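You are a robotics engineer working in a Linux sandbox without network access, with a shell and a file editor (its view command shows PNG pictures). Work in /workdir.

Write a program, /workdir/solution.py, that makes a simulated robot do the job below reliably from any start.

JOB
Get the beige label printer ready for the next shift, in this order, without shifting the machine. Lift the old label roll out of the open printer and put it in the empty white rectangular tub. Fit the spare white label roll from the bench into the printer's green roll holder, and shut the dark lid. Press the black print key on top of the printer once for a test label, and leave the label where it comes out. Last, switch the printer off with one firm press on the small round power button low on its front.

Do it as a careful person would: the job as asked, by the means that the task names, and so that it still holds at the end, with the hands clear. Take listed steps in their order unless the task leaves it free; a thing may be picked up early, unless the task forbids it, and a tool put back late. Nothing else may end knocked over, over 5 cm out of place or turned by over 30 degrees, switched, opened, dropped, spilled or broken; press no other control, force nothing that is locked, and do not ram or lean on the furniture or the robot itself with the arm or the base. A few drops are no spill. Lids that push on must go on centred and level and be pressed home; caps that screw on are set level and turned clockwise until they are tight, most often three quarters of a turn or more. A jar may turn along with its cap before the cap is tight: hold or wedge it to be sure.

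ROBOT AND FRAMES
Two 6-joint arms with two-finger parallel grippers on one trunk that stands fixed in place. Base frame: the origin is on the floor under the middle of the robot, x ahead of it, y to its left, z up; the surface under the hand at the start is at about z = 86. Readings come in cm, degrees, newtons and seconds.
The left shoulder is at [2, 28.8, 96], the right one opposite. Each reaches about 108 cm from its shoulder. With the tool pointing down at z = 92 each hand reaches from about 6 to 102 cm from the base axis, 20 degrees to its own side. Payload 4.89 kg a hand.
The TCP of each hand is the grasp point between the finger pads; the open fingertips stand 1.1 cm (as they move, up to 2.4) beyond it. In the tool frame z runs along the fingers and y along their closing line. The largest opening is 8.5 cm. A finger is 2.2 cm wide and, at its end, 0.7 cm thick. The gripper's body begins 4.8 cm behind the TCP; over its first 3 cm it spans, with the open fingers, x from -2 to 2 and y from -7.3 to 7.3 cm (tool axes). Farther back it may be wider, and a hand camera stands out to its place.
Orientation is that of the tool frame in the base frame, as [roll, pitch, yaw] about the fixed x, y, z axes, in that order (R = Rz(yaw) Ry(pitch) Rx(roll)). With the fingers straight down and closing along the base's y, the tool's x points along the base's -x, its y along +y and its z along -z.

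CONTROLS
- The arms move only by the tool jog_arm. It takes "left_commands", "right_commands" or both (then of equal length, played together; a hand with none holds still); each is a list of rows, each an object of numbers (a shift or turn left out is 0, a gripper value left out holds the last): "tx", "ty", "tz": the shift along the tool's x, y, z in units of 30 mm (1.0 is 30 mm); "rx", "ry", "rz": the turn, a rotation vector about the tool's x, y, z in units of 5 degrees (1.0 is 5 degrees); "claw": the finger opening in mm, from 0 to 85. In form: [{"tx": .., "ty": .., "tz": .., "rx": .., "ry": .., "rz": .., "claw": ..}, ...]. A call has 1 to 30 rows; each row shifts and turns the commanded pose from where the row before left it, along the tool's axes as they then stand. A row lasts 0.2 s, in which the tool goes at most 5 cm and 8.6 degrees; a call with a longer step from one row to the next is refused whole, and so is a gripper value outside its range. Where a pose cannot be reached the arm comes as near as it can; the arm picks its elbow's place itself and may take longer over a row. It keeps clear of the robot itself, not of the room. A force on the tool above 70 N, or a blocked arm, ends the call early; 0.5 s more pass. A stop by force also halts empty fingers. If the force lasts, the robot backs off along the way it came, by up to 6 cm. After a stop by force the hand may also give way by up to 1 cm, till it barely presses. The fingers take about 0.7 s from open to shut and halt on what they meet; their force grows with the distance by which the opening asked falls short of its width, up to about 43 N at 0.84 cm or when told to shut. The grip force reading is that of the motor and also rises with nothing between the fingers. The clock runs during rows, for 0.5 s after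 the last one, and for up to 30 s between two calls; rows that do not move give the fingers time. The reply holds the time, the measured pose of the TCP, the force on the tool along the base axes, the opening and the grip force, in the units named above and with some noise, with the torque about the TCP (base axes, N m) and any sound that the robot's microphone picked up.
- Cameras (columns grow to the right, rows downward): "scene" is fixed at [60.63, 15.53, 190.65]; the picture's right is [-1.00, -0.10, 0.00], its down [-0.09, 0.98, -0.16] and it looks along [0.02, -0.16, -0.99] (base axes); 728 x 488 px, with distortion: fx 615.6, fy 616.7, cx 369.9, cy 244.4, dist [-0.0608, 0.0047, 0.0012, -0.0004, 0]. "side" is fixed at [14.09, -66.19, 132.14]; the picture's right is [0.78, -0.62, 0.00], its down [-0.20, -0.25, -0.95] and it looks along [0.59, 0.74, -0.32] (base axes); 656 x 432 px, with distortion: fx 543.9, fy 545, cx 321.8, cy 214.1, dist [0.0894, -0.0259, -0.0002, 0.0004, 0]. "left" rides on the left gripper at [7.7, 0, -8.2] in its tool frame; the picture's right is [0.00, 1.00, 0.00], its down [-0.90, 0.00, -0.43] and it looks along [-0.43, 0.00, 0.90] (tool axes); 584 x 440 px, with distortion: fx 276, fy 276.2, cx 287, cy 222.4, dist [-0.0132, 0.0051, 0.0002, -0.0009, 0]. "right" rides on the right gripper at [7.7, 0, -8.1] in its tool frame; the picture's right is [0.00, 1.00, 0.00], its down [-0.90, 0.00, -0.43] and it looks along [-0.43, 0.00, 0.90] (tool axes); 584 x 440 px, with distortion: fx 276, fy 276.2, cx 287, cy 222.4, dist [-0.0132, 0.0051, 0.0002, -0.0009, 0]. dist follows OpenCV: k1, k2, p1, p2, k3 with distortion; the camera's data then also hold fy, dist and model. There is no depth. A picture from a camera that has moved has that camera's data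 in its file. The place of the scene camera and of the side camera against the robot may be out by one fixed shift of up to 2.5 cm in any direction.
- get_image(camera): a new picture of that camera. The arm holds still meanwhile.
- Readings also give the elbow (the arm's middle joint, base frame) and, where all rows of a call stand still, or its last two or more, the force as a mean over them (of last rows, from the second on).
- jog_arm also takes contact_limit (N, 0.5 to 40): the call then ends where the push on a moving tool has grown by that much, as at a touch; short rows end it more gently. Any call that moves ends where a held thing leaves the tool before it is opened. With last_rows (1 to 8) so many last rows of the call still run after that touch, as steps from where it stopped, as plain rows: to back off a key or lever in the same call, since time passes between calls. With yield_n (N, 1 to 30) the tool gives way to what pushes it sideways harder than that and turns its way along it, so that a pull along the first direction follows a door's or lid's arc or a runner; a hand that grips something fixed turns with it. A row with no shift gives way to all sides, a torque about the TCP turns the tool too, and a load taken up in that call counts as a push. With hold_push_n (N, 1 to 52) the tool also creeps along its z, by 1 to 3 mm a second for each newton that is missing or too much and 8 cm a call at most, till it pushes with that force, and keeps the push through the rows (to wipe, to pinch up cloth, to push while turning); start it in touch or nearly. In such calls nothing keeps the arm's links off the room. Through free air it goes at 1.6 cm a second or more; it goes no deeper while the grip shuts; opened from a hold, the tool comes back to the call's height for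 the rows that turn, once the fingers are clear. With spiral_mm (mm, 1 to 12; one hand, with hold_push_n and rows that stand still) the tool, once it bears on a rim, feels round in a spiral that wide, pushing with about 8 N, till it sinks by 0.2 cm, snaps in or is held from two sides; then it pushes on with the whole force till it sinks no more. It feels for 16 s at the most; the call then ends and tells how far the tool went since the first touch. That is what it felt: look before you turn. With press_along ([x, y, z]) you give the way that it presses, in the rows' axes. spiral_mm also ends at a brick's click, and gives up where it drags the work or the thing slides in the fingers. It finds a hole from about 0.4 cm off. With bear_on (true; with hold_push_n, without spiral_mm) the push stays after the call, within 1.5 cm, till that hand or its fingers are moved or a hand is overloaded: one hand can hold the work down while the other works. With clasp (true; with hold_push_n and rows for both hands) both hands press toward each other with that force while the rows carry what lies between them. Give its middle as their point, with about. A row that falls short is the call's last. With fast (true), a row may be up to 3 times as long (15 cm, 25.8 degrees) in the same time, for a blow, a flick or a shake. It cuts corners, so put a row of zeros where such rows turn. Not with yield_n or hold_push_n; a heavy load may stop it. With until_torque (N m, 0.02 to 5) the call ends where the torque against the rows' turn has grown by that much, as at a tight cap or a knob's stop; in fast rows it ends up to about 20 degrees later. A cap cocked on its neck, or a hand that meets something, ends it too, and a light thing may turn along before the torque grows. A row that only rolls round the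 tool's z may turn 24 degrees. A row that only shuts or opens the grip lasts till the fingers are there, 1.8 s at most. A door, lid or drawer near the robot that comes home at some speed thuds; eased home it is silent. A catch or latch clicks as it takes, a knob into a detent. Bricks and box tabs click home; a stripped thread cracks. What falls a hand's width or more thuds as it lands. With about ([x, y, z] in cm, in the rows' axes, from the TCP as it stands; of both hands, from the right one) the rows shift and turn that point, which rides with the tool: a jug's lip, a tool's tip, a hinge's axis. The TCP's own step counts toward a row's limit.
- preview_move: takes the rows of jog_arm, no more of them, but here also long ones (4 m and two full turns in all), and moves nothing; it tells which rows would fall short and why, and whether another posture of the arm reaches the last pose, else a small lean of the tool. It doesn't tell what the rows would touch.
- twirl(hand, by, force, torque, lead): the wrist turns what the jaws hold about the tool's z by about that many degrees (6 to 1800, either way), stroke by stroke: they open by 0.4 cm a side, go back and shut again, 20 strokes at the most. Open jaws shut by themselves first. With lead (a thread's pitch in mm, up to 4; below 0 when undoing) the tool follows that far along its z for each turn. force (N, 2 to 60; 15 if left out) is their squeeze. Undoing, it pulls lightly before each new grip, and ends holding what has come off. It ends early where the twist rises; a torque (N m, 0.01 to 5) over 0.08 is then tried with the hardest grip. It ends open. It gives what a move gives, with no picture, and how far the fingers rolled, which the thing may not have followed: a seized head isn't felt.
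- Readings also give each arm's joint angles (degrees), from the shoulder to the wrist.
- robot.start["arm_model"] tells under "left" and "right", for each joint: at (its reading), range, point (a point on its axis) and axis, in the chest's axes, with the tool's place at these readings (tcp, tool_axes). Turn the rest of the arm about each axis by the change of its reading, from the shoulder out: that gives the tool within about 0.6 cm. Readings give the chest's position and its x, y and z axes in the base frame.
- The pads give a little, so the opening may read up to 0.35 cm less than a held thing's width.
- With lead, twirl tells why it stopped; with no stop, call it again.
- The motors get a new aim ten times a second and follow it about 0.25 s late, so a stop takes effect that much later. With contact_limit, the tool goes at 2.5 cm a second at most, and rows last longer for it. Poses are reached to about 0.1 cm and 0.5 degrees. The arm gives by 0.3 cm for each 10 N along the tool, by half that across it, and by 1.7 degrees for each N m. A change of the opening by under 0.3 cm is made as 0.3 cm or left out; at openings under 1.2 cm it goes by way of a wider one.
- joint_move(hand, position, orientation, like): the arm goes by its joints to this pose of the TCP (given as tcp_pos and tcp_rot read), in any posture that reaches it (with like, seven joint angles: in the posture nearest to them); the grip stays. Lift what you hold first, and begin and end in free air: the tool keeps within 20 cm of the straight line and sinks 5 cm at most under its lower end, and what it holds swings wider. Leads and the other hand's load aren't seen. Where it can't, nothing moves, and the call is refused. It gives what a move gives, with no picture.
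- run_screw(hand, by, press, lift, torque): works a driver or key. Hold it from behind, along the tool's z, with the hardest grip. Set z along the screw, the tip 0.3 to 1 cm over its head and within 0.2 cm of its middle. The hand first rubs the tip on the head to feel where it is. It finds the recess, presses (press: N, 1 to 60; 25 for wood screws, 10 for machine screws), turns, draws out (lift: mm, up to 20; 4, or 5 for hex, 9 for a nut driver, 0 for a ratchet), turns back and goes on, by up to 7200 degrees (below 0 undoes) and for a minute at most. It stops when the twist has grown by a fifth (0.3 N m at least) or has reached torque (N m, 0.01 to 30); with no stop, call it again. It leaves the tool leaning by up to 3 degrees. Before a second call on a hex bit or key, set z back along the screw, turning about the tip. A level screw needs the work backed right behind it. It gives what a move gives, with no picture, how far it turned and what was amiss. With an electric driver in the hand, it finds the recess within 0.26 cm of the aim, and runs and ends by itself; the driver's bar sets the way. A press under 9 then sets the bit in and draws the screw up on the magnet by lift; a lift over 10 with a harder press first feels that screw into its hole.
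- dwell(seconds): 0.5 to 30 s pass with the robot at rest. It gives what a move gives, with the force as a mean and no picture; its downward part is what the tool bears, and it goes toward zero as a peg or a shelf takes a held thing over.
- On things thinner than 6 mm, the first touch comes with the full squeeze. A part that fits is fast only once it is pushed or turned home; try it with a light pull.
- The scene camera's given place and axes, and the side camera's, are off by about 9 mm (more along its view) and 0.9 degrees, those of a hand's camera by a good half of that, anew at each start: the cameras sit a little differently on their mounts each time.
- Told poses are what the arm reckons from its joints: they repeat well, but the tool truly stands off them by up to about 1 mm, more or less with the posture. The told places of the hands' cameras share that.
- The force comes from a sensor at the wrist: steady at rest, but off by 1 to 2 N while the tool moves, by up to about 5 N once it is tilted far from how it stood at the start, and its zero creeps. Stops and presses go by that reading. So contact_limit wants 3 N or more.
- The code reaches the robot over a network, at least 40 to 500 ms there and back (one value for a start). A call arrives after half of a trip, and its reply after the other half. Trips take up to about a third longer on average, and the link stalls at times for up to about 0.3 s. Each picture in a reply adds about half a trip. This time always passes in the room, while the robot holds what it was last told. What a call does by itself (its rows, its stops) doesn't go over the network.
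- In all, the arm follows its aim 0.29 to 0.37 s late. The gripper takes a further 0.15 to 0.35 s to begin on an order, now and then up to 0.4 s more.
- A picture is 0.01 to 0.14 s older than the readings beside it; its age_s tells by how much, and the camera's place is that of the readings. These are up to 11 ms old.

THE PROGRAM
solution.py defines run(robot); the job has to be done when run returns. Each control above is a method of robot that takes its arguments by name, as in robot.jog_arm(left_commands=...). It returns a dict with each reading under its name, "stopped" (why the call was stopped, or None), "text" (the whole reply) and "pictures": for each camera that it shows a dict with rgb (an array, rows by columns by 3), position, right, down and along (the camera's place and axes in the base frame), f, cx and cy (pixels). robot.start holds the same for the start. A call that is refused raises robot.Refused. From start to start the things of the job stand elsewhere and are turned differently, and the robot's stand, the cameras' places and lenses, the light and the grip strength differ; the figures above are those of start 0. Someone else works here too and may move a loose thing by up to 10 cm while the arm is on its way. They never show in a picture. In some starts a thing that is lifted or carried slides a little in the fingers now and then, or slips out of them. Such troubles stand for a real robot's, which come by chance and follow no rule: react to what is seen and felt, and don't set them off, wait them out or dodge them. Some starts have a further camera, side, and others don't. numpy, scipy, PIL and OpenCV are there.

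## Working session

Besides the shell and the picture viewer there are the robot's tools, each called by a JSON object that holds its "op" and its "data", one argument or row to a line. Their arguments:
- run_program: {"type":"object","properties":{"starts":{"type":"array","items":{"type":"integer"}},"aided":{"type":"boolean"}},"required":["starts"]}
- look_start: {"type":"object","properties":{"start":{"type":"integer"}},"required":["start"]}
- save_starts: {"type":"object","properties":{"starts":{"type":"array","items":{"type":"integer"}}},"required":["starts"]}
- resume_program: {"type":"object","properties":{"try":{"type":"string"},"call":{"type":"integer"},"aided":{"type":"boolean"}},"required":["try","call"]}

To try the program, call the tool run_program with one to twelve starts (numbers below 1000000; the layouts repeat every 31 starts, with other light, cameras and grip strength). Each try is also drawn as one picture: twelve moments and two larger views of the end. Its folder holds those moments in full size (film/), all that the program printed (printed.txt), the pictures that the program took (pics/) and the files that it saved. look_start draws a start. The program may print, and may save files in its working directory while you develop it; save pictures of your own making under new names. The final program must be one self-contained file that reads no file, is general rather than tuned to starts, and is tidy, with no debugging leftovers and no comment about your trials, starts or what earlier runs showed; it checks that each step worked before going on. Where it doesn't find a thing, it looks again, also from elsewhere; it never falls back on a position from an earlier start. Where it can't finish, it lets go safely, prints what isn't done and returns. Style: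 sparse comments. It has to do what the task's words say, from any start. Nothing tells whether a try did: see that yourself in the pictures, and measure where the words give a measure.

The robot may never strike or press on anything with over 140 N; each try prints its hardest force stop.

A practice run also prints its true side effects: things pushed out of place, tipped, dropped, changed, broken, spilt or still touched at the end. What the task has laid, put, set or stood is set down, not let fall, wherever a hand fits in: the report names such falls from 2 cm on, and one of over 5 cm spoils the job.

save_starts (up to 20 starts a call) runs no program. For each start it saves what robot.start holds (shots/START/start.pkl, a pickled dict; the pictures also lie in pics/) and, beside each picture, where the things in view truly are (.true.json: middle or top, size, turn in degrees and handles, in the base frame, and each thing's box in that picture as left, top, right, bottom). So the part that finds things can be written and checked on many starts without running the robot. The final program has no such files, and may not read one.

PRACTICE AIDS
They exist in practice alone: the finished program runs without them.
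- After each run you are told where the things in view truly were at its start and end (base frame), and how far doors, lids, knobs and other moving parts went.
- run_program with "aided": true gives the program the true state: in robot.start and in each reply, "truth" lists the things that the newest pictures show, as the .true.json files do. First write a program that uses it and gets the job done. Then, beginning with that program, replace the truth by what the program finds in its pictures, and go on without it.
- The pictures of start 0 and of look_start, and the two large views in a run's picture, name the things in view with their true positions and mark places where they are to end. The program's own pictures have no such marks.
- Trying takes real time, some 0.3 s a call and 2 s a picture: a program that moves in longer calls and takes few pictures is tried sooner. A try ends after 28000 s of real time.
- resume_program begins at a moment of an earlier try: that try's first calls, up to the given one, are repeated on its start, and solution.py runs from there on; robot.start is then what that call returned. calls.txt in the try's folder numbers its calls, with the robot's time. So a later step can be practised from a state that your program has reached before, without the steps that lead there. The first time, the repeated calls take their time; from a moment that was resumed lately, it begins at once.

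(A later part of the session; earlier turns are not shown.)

{"op": "run_program", "data": {
  "starts": [112,113,114,115,116,117,118,119,120,121,122,123]
}}

```text
start 112: the program ran to its end; ended at 264 s after 150 calls; force stops 0; side effects: none; picture: runs/033_start112/film.png
truly, at the start (base frame, cm): label roll middle [84.7, 10.0, 90.4], turned -90.0 degrees; sorting tub top [59.8, -30.6, 86.2], turned -110.0 degrees; label roll middle [67.3, 26.0, 89.5], turned -90.0 degrees; printer lid middle [91.7, 10.0, 102.6], turned to 78.0 degrees (shut 0.0, open 105.0); print key middle [75.5, 6.0, 94.7], slid to -0.0 (shut 0.0, open 0.2); label printer middle [82.2, 10.0, 90.7], turned -90.0 degrees; sorting tub middle [59.8, -30.6, 88.0], turned -110.0 degrees
truly, at the end (base frame, cm): label roll middle [59.8, -30.7, 89.9], turned -110.0 degrees; sorting tub top [59.8, -30.6, 86.2], turned -110.0 degrees; label roll middle [84.8, 9.8, 90.3], turned -90.0 degrees; printer lid middle [85.1, 10.0, 95.6], turned to -0.0 degrees (shut 0.0, open 105.0); print key middle [75.5, 6.0, 94.7], slid to -0.0 (shut 0.0, open 0.2); printer power key middle [73.5, 6.0, 88.5], slid to -0.0 (shut 0.0, open 0.2); label printer middle [82.2, 10.0, 90.7], turned -90.0 degrees; sponge middle [45.0, -52.0, 87.6]; sorting tub middle [59.8, -30.6, 88.0], turned -110.0 degrees
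truly, parts that move: printer lid turns from 0 (shut) to 105 (open) degrees: 78 at the start, -0 to 78 on the way, -0 at the end; print key slides from 0 (shut) to 2 (open) mm: -0 at the start, -0 to -0 on the way, -0 at the end; printer power key slides from 0 (shut) to 2 (open) mm: -0 at the start, -0 to -0 on the way, -0 at the end; power strip switch turns from -12 (shut) to 12 (open) degrees: 12 at the start, 12 to 12 on the way, 12 at the end; spray bottle trigger turns from 0 (shut) to 20 (open) degrees: -0 at the start, -0 to -0 on the way, -0 at the end; top left drawer slides from 0 (shut) to 420 (open) mm: 0 at the start, 0 to 0 on the way, 0 at the end; second left drawer slides from 0 (shut) to 420 (open) mm: 0 at the start, 0 to 0 on the way, 0 at the end
The printer is ready and switched off.

start 113: the program ran to its end; ended at 292 s after 146 calls; force stops 0; side effects: none; picture: runs/033_start113/film.png
truly, at the start (base frame, cm): label roll middle [79.7, 5.0, 90.4], turned -90.0 degrees; sorting tub top [73.5, -27.2, 86.2], turned -53.0 degrees; label roll middle [62.3, 21.0, 89.5], turned -90.0 degrees; printer lid middle [86.7, 5.0, 102.6], turned to 78.0 degrees (shut 0.0, open 105.0); print key middle [70.5, 1.0, 94.7], slid to -0.0 (shut 0.0, open 0.2); printer power key middle [68.5, 1.0, 88.5], slid to -0.0 (shut 0.0, open 0.2); label printer middle [77.2, 5.0, 90.7], turned -90.0 degrees
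truly, at the end (base frame, cm): label roll middle [72.6, -27.9, 90.0], turned -53.0 degrees; sorting tub top [73.5, -27.2, 86.2], turned -53.0 degrees; label roll middle [79.8, 4.8, 90.3], turned -90.0 degrees; printer lid middle [80.1, 5.0, 95.6], turned to -0.0 degrees (shut 0.0, open 105.0); print key middle [70.5, 1.0, 94.7], slid to -0.0 (shut 0.0, open 0.2); printer power key middle [68.5, 1.0, 88.5], slid to -0.0 (shut 0.0, open 0.2); label printer middle [77.2, 5.0, 90.7], turned -90.0 degrees; sponge middle [40.0, -57.0, 87.6]
truly, parts that move: printer lid turns from 0 (shut) to 105 (open) degrees: 78 at the start, -0 to 78 on the way, -0 at the end; print key slides from 0 (shut) to 2 (open) mm: -0 at the start, -0 to -0 on the way, -0 at the end; printer power key slides from 0 (shut) to 2 (open) mm: -0 at the start, -0 to -0 on the way, -0 at the end; spray bottle trigger turns from 0 (shut) to 20 (open) degrees: -0 at the start, -0 to -0 on the way, -0 at the end; power strip switch turns from -12 (shut) to 12 (open) degrees: 12 at the start, 12 to 12 on the way, 12 at the end; top left drawer slides from 0 (shut) to 420 (open) mm: 0 at the start, 0 to 0 on the way, 0 at the end; second left drawer slides from 0 (shut) to 420 (open) mm: 0 at the start, 0 to 0 on the way, 0 at the end
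The printer is ready and switched off.

start 114: the program ran to its end; ended at 277 s after 148 calls; force stops 0; side effects: none; picture: runs/033_start114/film.png
truly, at the start (base frame, cm): label roll middle [79.7, 15.0, 90.4], turned -90.0 degrees; sorting tub top [63.9, -7.2, 86.2], turned 66.0 degrees; label roll middle [62.3, 31.0, 89.5], turned -90.0 degrees; printer lid middle [86.7, 15.0, 102.6], turned to 78.0 degrees (shut 0.0, open 105.0); print key middle [70.5, 11.0, 94.7], slid to -0.0 (shut 0.0, open 0.2); printer power key middle [68.5, 11.0, 88.5], slid to -0.0 (shut 0.0, open 0.2); label printer middle [77.2, 15.0, 90.7], turned -90.0 degrees; sorting tub middle [63.9, -7.2, 88.0], turned 66.0 degrees
truly, at the end (base frame, cm): label roll middle [64.0, -6.6, 89.9], turned -25.0 degrees; sorting tub top [63.9, -7.2, 86.2], turned 66.0 degrees; label roll middle [79.7, 15.0, 90.3], turned -90.0 degrees; printer lid middle [80.1, 15.0, 95.6], turned to -0.0 degrees (shut 0.0, open 105.0); print key middle [70.5, 11.0, 94.7], slid to -0.0 (shut 0.0, open 0.2); printer power key middle [68.5, 11.0, 88.5], slid to -0.0 (shut 0.0, open 0.2); label printer middle [77.2, 15.0, 90.7], turned -90.0 degrees; sponge middle [40.0, -47.0, 87.6]; bagged spoon middle [68.4, -55.0, 86.7], turned -70.0 degrees
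truly, parts that move: printer lid turns from 0 (shut) to 105 (open) degrees: 78 at the start, -0 to 78 on the way, -0 at the end; print key slides from 0 (shut) to 2 (open) mm: -0 at the start, -0 to -0 on the way, -0 at the end; printer power key slides from 0 (shut) to 2 (open) mm: -0 at the start, -0 to -0 on the way, -0 at the end; spray bottle trigger turns from 0 (shut) to 20 (open) degrees: -0 at the start, -0 to -0 on the way, -0 at the end; power strip switch turns from -12 (shut) to 12 (open) degrees: 12 at the start, 12 to 12 on the way, 12 at the end; top left drawer slides from 0 (shut) to 420 (open) mm: 0 at the start, 0 to 0 on the way, 0 at the end; second left drawer slides from 0 (shut) to 420 (open) mm: 0 at the start, 0 to 0 on the way, 0 at the end
The printer is ready and switched off.

start 115: the program ran to its end; ended at 301 s after 143 calls; force stops 0; side effects: none; picture: runs/033_start115/film.png
truly, at the start (base frame, cm): label roll middle [79.7, 10.0, 90.4], turned -90.0 degrees; sorting tub top [67.9, -30.1, 86.2], turned -176.0 degrees; label roll middle [62.3, 26.0, 89.5], turned -90.0 degrees; printer lid middle [86.7, 10.0, 102.6], turned to 78.0 degrees (shut 0.0, open 105.0); print key middle [70.5, 6.0, 94.7], slid to -0.0 (shut 0.0, open 0.2); label printer middle [77.2, 10.0, 90.7], turned -90.0 degrees; sorting tub middle [67.9, -30.1, 88.0], turned -176.0 degrees
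truly, at the end (base frame, cm): label roll middle [67.5, -30.1, 89.9], turned -86.0 degrees; sorting tub top [67.9, -30.1, 86.2], turned -176.0 degrees; label roll middle [79.7, 9.9, 90.3], turned -90.0 degrees; printer lid middle [80.1, 10.0, 95.6], turned to -0.0 degrees (shut 0.0, open 105.0); print key middle [70.5, 6.0, 94.7], slid to -0.0 (shut 0.0, open 0.2); printer power key middle [68.5, 6.0, 88.5], slid to -0.0 (shut 0.0, open 0.2); label printer middle [77.2, 10.0, 90.7], turned -90.0 degrees; sponge middle [40.0, -52.0, 87.6]; sorting tub middle [67.9, -30.1, 88.0], turned -176.0 degrees
truly, parts that move: printer lid turns from 0 (shut) to 105 (open) degrees: 78 at the start, -0 to 78 on the way, -0 at the end; print key slides from 0 (shut) to 2 (open) mm: -0 at the start, -0 to -0 on the way, -0 at the end; printer power key slides from 0 (shut) to 2 (open) mm: -0 at the start, -0 to -0 on the way, -0 at the end; spray bottle trigger turns from 0 (shut) to 20 (open) degrees: -0 at the start, -0 to -0 on the way, -0 at the end; power strip switch turns from -12 (shut) to 12 (open) degrees: 12 at the start, 12 to 12 on the way, 12 at the end; top left drawer slides from 0 (shut) to 420 (open) mm: 0 at the start, 0 to 0 on the way, 0 at the end; second left drawer slides from 0 (shut) to 420 (open) mm: 0 at the start, 0 to 0 on the way, 0 at the end
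The printer is ready and switched off.

start 116: the program ran to its end; ended at 292 s after 183 calls; force stops 0; side effects: none; picture: runs/033_start116/film.png
truly, at the start (base frame, cm): label roll middle [84.7, 10.0, 90.4], turned -90.0 degrees; sorting tub top [61.3, -10.3, 86.2], turned -5.0 degrees; label roll middle [67.3, 26.0, 89.5], turned -90.0 degrees; printer lid middle [91.7, 10.0, 102.6], turned to 78.0 degrees (shut 0.0, open 105.0); print key middle [75.5, 6.0, 94.7], slid to -0.0 (shut 0.0, open 0.2); printer power key middle [73.5, 6.0, 88.5], slid to -0.0 (shut 0.0, open 0.2); label printer middle [82.2, 10.0, 90.7], turned -90.0 degrees
truly, at the end (base frame, cm): label roll middle [62.2, -10.3, 90.0], turned -95.0 degrees; sorting tub top [61.3, -10.3, 86.2], turned -5.0 degrees; label roll middle [84.8, 9.9, 90.3], turned -90.0 degrees; printer lid middle [85.1, 10.0, 95.6], turned to -0.0 degrees (shut 0.0, open 105.0); print key middle [75.5, 6.0, 94.7], slid to -0.0 (shut 0.0, open 0.2); printer power key middle [73.5, 6.0, 88.5], slid to -0.0 (shut 0.0, open 0.2); label printer middle [82.2, 10.0, 90.7], turned -90.0 degrees; sponge middle [45.0, -52.0, 87.6]
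truly, parts that move: printer lid turns from 0 (shut) to 105 (open) degrees: 78 at the start, -0 to 78 on the way, -0 at the end; print key slides from 0 (shut) to 2 (open) mm: -0 at the start, -0 to -0 on the way, -0 at the end; printer power key slides from 0 (shut) to 2 (open) mm: -0 at the start, -0 to -0 on the way, -0 at the end; power strip switch turns from -12 (shut) to 12 (open) degrees: 12 at the start, 12 to 12 on the way, 12 at the end; spray bottle trigger turns from 0 (shut) to 20 (open) degrees: -0 at the start, -0 to -0 on the way, -0 at the end
Trouble: the roll slipped out of the fingers.
The printer is ready and switched off.

start 117: the program ran to its end; ended at 286 s after 150 calls; force stops 0; side effects: none; picture: runs/033_start117/film.png
truly, at the start (base frame, cm): label roll middle [84.7, 15.0, 90.4], turned -90.0 degrees; sorting tub top [67.8, -25.1, 86.2], turned 153.0 degrees; label roll middle [67.3, 31.0, 89.5], turned -90.0 degrees; printer lid middle [91.7, 15.0, 102.6], turned to 78.0 degrees (shut 0.0, open 105.0); print key middle [75.5, 11.0, 94.7], slid to -0.0 (shut 0.0, open 0.2); printer power key middle [73.5, 11.0, 88.5], slid to -0.0 (shut 0.0, open 0.2); label printer middle [82.2, 15.0, 90.7], turned -90.0 degrees
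truly, at the end (base frame, cm): label roll middle [67.0, -24.7, 90.0], turned -117.0 degrees; sorting tub top [67.8, -25.1, 86.2], turned 153.0 degrees; label roll middle [84.7, 15.0, 90.3], turned -90.0 degrees; printer lid middle [85.1, 15.0, 95.6], turned to -0.0 degrees (shut 0.0, open 105.0); print key middle [75.5, 11.0, 94.7], slid to -0.0 (shut 0.0, open 0.2); printer power key middle [73.5, 11.0, 88.5], slid to -0.0 (shut 0.0, open 0.2); label printer middle [82.2, 15.0, 90.7], turned -90.0 degrees; sponge middle [45.0, -47.0, 87.6]
truly, parts that move: printer lid turns from 0 (shut) to 105 (open) degrees: 78 at the start, -0 to 78 on the way, -0 at the end; print key slides from 0 (shut) to 2 (open) mm: -0 at the start, -0 to -0 on the way, -0 at the end; printer power key slides from 0 (shut) to 2 (open) mm: -0 at the start, -0 to -0 on the way, -0 at the end; spray bottle trigger turns from 0 (shut) to 20 (open) degrees: -0 at the start, -0 to -0 on the way, -0 at the end; power strip switch turns from -12 (shut) to 12 (open) degrees: 12 at the start, 12 to 12 on the way, 12 at the end
The printer is ready and switched off.

start 118: the program ran to its end; ended at 268 s after 147 calls; force stops 0; side effects: none; picture: runs/033_start118/film.png
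truly, at the start (base frame, cm): label roll middle [84.7, 10.0, 90.4], turned -90.0 degrees; sorting tub top [71.5, -33.2, 86.2], turned 132.0 degrees; label roll middle [67.3, 26.0, 89.5], turned -90.0 degrees; printer lid middle [91.7, 10.0, 102.6], turned to 78.0 degrees (shut 0.0, open 105.0); print key middle [75.5, 6.0, 94.7], slid to -0.0 (shut 0.0, open 0.2); label printer middle [82.2, 10.0, 90.7], turned -90.0 degrees
truly, at the end (base frame, cm): label roll middle [71.5, -33.2, 89.9], turned -48.0 degrees; sorting tub top [71.5, -33.2, 86.2], turned 132.0 degrees; label roll middle [84.8, 10.0, 90.3], turned -90.0 degrees; printer lid middle [85.1, 10.0, 95.6], turned to -0.0 degrees (shut 0.0, open 105.0); print key middle [75.5, 6.0, 94.7], slid to -0.0 (shut 0.0, open 0.2); printer power key middle [73.5, 6.0, 88.5], slid to -0.0 (shut 0.0, open 0.2); label printer middle [82.2, 10.0, 90.7], turned -90.0 degrees; sponge middle [45.0, -52.0, 87.6]
truly, parts that move: printer lid turns from 0 (shut) to 105 (open) degrees: 78 at the start, -0 to 78 on the way, -0 at the end; print key slides from 0 (shut) to 2 (open) mm: -0 at the start, -0 to -0 on the way, -0 at the end; printer power key slides from 0 (shut) to 2 (open) mm: -0 at the start, -0 to -0 on the way, -0 at the end; spray bottle trigger turns from 0 (shut) to 20 (open) degrees: -0 at the start, -0 to -0 on the way, -0 at the end; power strip switch turns from -12 (shut) to 12 (open) degrees: 12 at the start, 12 to 12 on the way, 12 at the end
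The printer is ready and switched off.

start 119: the program ran to its end; ended at 235 s after 148 calls; force stops 0; side effects: none; picture: runs/033_start119/film.png
truly, at the start (base frame, cm): label roll middle [84.7, 15.0, 90.4], turned -90.0 degrees; sorting tub top [64.8, -30.7, 86.2], turned -1.0 degrees; label roll middle [67.3, 31.0, 89.5], turned -90.0 degrees; printer lid middle [91.7, 15.0, 102.6], turned to 78.0 degrees (shut 0.0, open 105.0); print key middle [75.5, 11.0, 94.7], slid to -0.0 (shut 0.0, open 0.2); label printer middle [82.2, 15.0, 90.7], turned -90.0 degrees
truly, at the end (base frame, cm): label roll middle [63.9, -30.6, 90.0], turned -91.0 degrees; sorting tub top [64.8, -30.7, 86.2], turned -1.0 degrees; label roll middle [84.7, 14.9, 90.3], turned -90.0 degrees; printer lid middle [85.1, 15.0, 95.6], turned to -0.0 degrees (shut 0.0, open 105.0); print key middle [75.5, 11.0, 94.7], slid to -0.0 (shut 0.0, open 0.2); printer power key middle [73.6, 11.0, 88.5], slid to -0.0 (shut 0.0, open 0.2); label printer middle [82.2, 15.0, 90.7], turned -90.0 degrees; sponge middle [45.0, -47.0, 87.6]; sorting tub middle [64.8, -30.7, 88.0], turned -1.0 degrees
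truly, parts that move: printer lid turns from 0 (shut) to 105 (open) degrees: 78 at the start, -0 to 78 on the way, -0 at the end; print key slides from 0 (shut) to 2 (open) mm: -0 at the start, -0 to -0 on the way, -0 at the end; printer power key slides from 0 (shut) to 2 (open) mm: -0 at the start, -0 to -0 on the way, -0 at the end; spray bottle trigger turns from 0 (shut) to 20 (open) degrees: -0 at the start, -0 to -0 on the way, -0 at the end; power strip switch turns from -12 (shut) to 12 (open) degrees: 12 at the start, 12 to 12 on the way, 12 at the end; top left drawer slides from 0 (shut) to 420 (open) mm: 0 at the start, 0 to 0 on the way, 0 at the end; second left drawer slides from 0 (shut) to 420 (open) mm: 0 at the start, 0 to 0 on the way, 0 at the end
The printer is ready and switched off.

start 120: the program ran to its end; ended at 237 s after 151 calls; force stops 0; side effects: none; picture: runs/033_start120/film.png
truly, at the start (base frame, cm): label roll middle [84.7, 10.0, 90.4], turned -90.0 degrees; sorting tub top [68.2, -16.0, 86.2], turned -148.0 degrees; label roll middle [67.3, 26.0, 89.5], turned -90.0 degrees; printer lid middle [91.7, 10.0, 102.6], turned to 78.0 degrees (shut 0.0, open 105.0); print key middle [75.5, 6.0, 94.7], slid to -0.0 (shut 0.0, open 0.2); printer power key middle [73.5, 6.0, 88.5], slid to -0.0 (shut 0.0, open 0.2); label printer middle [82.2, 10.0, 90.7], turned -90.0 degrees
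truly, at the end (base frame, cm): label roll middle [68.2, -16.1, 89.9], turned -58.0 degrees; label roll middle [84.7, 9.9, 90.3], turned -90.0 degrees; printer lid middle [85.1, 10.0, 95.6], turned to -0.0 degrees (shut 0.0, open 105.0); print key middle [75.5, 6.0, 94.7], slid to -0.0 (shut 0.0, open 0.2); printer power key middle [73.5, 6.0, 88.5], slid to -0.0 (shut 0.0, open 0.2); label printer middle [82.2, 10.0, 90.7], turned -90.0 degrees; sponge middle [45.0, -52.0, 87.6]
truly, parts that move: printer lid turns from 0 (shut) to 105 (open) degrees: 78 at the start, -0 to 78 on the way, -0 at the end; print key slides from 0 (shut) to 2 (open) mm: -0 at the start, -0 to -0 on the way, -0 at the end; printer power key slides from 0 (shut) to 2 (open) mm: -0 at the start, -0 to -0 on the way, -0 at the end; spray bottle trigger turns from 0 (shut) to 20 (open) degrees: -0 at the start, -0 to -0 on the way, -0 at the end; power strip switch turns from -12 (shut) to 12 (open) degrees: 12 at the start, 12 to 12 on the way, 12 at the end; top left drawer slides from 0 (shut) to 420 (open) mm: 0 at the start, 0 to 0 on the way, 0 at the end; second left drawer slides from 0 (shut) to 420 (open) mm: 0 at the start, 0 to 0 on the way, 0 at the end
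The printer is ready and switched off.

start 121: the program ran to its end; ended at 291 s after 152 calls; force stops 0; side effects: none; picture: runs/033_start121/film.png
truly, at the start (base frame, cm): label roll middle [84.7, 10.0, 90.4], turned -90.0 degrees; sorting tub top [65.4, -25.9, 86.2], turned 152.0 degrees; label roll middle [67.3, 26.0, 89.5], turned -90.0 degrees; printer lid middle [91.7, 10.0, 102.6], turned to 78.0 degrees (shut 0.0, open 105.0); print key middle [75.5, 6.0, 94.7], slid to -0.0 (shut 0.0, open 0.2); printer power key middle [73.5, 6.0, 88.5], slid to -0.0 (shut 0.0, open 0.2); label printer middle [82.2, 10.0, 90.7], turned -90.0 degrees
truly, at the end (base frame, cm): label roll middle [65.4, -25.8, 89.9], turned -117.0 degrees; sorting tub top [65.4, -25.9, 86.2], turned 152.0 degrees; label roll middle [84.7, 10.0, 90.3], turned -90.0 degrees; printer lid middle [85.1, 10.0, 95.6], turned to -0.0 degrees (shut 0.0, open 105.0); print key middle [75.5, 6.0, 94.7], slid to -0.0 (shut 0.0, open 0.2); printer power key middle [73.5, 6.0, 88.5], slid to -0.0 (shut 0.0, open 0.2); label printer middle [82.2, 10.0, 90.7], turned -90.0 degrees; sponge middle [45.0, -52.0, 87.6]; sorting tub middle [65.4, -25.9, 88.0], turned 152.0 degrees
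truly, parts that move: printer lid turns from 0 (shut) to 105 (open) degrees: 78 at the start, -0 to 78 on the way, -0 at the end; print key slides from 0 (shut) to 2 (open) mm: -0 at the start, -0 to -0 on the way, -0 at the end; printer power key slides from 0 (shut) to 2 (open) mm: -0 at the start, -0 to -0 on the way, -0 at the end; spray bottle trigger turns from 0 (shut) to 20 (open) degrees: -0 at the start, -0 to -0 on the way, -0 at the end; power strip switch turns from -12 (shut) to 12 (open) degrees: 12 at the start, 12 to 12 on the way, 12 at the end; top left drawer slides from 0 (shut) to 420 (open) mm: 0 at the start, 0 to 0 on the way, 0 at the end; second left drawer slides from 0 (shut) to 420 (open) mm: 0 at the start, 0 to 0 on the way, 0 at the end
The printer is ready and switched off.

start 122: the program ran to its end; ended at 297 s after 144 calls; force stops 0; side effects: none; picture: runs/033_start122/film.png
truly, at the start (base frame, cm): label roll middle [79.7, 10.0, 90.4], turned -90.0 degrees; sorting tub top [55.5, -34.2, 86.2], turned -44.0 degrees; label roll middle [62.3, 26.0, 89.5], turned -90.0 degrees; printer lid middle [86.7, 10.0, 102.6], turned to 78.0 degrees (shut 0.0, open 105.0); print key middle [70.5, 6.0, 94.7], slid to -0.0 (shut 0.0, open 0.2); printer power key middle [68.5, 6.0, 88.5], slid to -0.0 (shut 0.0, open 0.2); label printer middle [77.2, 10.0, 90.7], turned -90.0 degrees; jar lid middle [77.0, 27.0, 93.1], turned -90.0 degrees; small parts jar middle [77.0, 27.0, 89.7], turned -90.0 degrees
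truly, at the end (base frame, cm): label roll middle [55.1, -34.7, 89.9], turned -44.0 degrees; sorting tub top [55.5, -34.2, 86.2], turned -44.0 degrees; label roll middle [79.9, 9.8, 90.3], turned -90.0 degrees; printer lid middle [80.1, 10.0, 95.6], turned to -0.0 degrees (shut 0.0, open 105.0); print key middle [70.5, 6.0, 94.7], slid to -0.0 (shut 0.0, open 0.2); printer power key middle [68.5, 6.0, 88.5], slid to -0.0 (shut 0.0, open 0.2); label printer middle [77.2, 10.0, 90.7], turned -90.0 degrees; sponge middle [40.0, -52.0, 87.6]; sorting tub middle [55.5, -34.2, 88.0], turned -44.0 degrees
truly, parts that move: printer lid turns from 0 (shut) to 105 (open) degrees: 78 at the start, -0 to 78 on the way, -0 at the end; print key slides from 0 (shut) to 2 (open) mm: -0 at the start, -0 to -0 on the way, -0 at the end; printer power key slides from 0 (shut) to 2 (open) mm: -0 at the start, -0 to -0 on the way, -0 at the end; power strip switch turns from -12 (shut) to 12 (open) degrees: 12 at the start, 12 to 12 on the way, 12 at the end
The printer is ready and switched off.

start 123: the program ran to its end; ended at 267 s after 151 calls; force stops 0; side effects: none; picture: runs/033_start123/film.png
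truly, at the start (base frame, cm): label roll middle [84.7, 10.0, 90.4], turned -90.0 degrees; sorting tub top [68.7, -10.6, 86.2], turned -27.0 degrees; label roll middle [67.3, 26.0, 89.5], turned -90.0 degrees; printer lid middle [91.7, 10.0, 102.6], turned to 78.0 degrees (shut 0.0, open 105.0); print key middle [75.5, 6.0, 94.7], slid to -0.0 (shut 0.0, open 0.2); printer power key middle [73.5, 6.0, 88.5], slid to -0.0 (shut 0.0, open 0.2); label printer middle [82.2, 10.0, 90.7], turned -90.0 degrees
truly, at the end (base frame, cm): label roll middle [68.7, -10.3, 89.9], turned -27.0 degrees; sorting tub top [68.7, -10.6, 86.2], turned -27.0 degrees; label roll middle [84.7, 9.8, 90.3], turned -90.0 degrees; printer lid middle [85.1, 10.0, 95.6], turned to -0.0 degrees (shut 0.0, open 105.0); print key middle [75.5, 6.0, 94.7], slid to -0.0 (shut 0.0, open 0.2); printer power key middle [73.5, 6.0, 88.5], slid to -0.0 (shut 0.0, open 0.2); label printer middle [82.2, 10.0, 90.7], turned -90.0 degrees; sponge middle [45.0, -52.0, 87.6]
truly, parts that move: printer lid turns from 0 (shut) to 105 (open) degrees: 78 at the start, -0 to 78 on the way, -0 at the end; print key slides from 0 (shut) to 2 (open) mm: -0 at the start, -0 to -0 on the way, -0 at the end; printer power key slides from 0 (shut) to 2 (open) mm: -0 at the start, -0 to -0 on the way, -0 at the end; power strip switch turns from -12 (shut) to 12 (open) degrees: 12 at the start, 12 to 12 on the way, 12 at the end
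The printer is ready and switched off.
```

```bash
cd /workdir && ls runs/033_start112 runs/033_start112/film | head -40; ls runs/033_start112/pics | tail -4; tail -22 runs/033_start112/calls.txt | cut -c1-220
```

```text
runs/033_start112:
calls.txt
film
film.png
pics
printed.txt
solution.py

runs/033_start112/film:
00_0s.png
01_22s.png
02_46s.png
03_63s.png
04_81s.png
05_101s.png
06_113s.png
07_136s.png
08_163s.png
09_196s.png
10_234s.png
11_264s.png
167_left.json
167_left.png
178_left.json
178_left.png
129 215.2 s jog_arm
130 218.8 s jog_arm
131 221.5 s dwell
132 221.7 s preview_move
133 223.6 s jog_arm
134 223.8 s get_image
135 226.1 s jog_arm
136 227.1 s jog_arm
137 227.3 s preview_move
138 228.6 s jog_arm
139 228.8 s get_image
140 234.3 s jog_arm
141 241.7 s jog_arm
142 243.0 s jog_arm
143 246.7 s jog_arm
144 249.4 s dwell
145 251.7 s jog_arm
146 251.9 s preview_move
147 256.2 s jog_arm
148 256.4 s get_image
149 262.2 s jog_arm
150 263.4 s jog_arm
```

View /workdir/runs/033_start116/film.png

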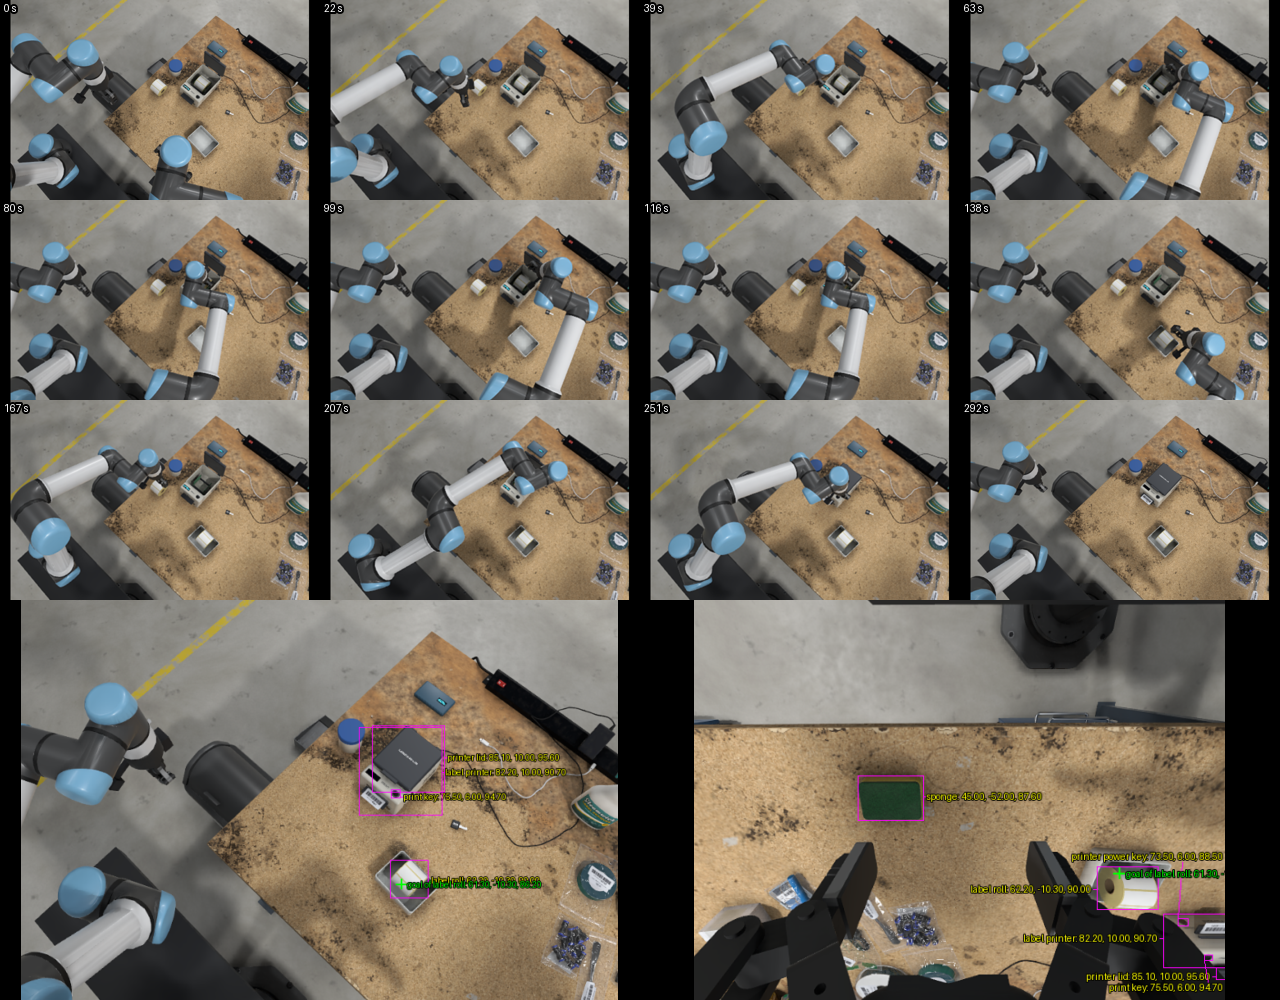

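```bash
cd /workdir && cat > dev/ends.py <<'EOF'
import sys, glob, numpy as np
from PIL import Image, ImageDraw
runs = sorted(glob.glob(f"runs/{sys.argv[1]}"))
W, H = 320, 300
im = Image.new("RGB", (4 * W, 3 * H))
for i, r in enumerate(runs[:12]):
    p = sorted(glob.glob(r + "/pics/*.png"), key=lambda f: int(f.split("/")[-1].split("_")[0]))[-1]
    t = Image.open(p).convert("RGB").crop((190, 40, 390, 228)).resize((W, H), Image.LANCZOS)
    ImageDraw.Draw(t).text((4, 4), r.split("/")[-1], fill=(255, 255, 0))
    im.paste(t, (i % 4 * W, i // 4 * H))
im.save(sys.argv[2])
EOF
python3 dev/ends.py '033_*' /tmp/ends33.png; cat runs/033_start116/printed.txt
```

```text
Trouble: the roll slipped out of the fingers.
The printer is ready and switched off.
```

View /tmp/ends33.png

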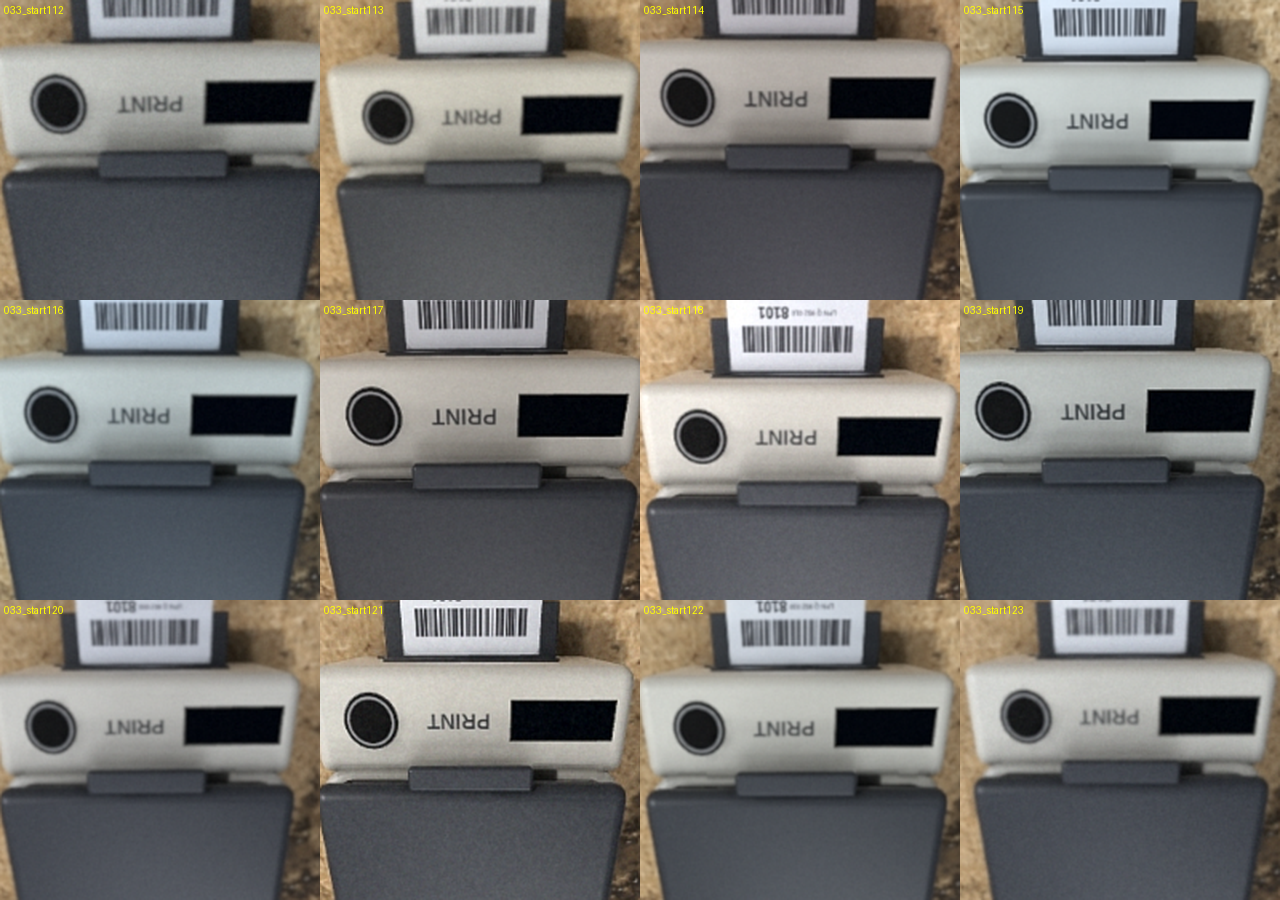

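```bash
cd /workdir && cat > dev/ends2.py <<'EOF'
import sys, glob, numpy as np
from PIL import Image, ImageDraw
runs = sorted(glob.glob(f"runs/{sys.argv[1]}"))
W, H = 320, 260
im = Image.new("RGB", (4 * W, 3 * H))
for i, r in enumerate(runs[:12]):
    ps = sorted(glob.glob(r + "/pics/*.png"), key=lambda f: int(f.split("/")[-1].split("_")[0]))
    t = Image.open(ps[-2]).convert("RGB").crop((200, 5, 400, 168)).resize((W, H), Image.LANCZOS).rotate(180)
    ImageDraw.Draw(t).text((4, 4), r.split("/")[-1], fill=(255, 255, 0))
    im.paste(t, (i % 4 * W, i // 4 * H))
im.save(sys.argv[2])
EOF
python3 dev/ends2.py '033_*' /tmp/ends33b.png
```

```text
(no output)
```

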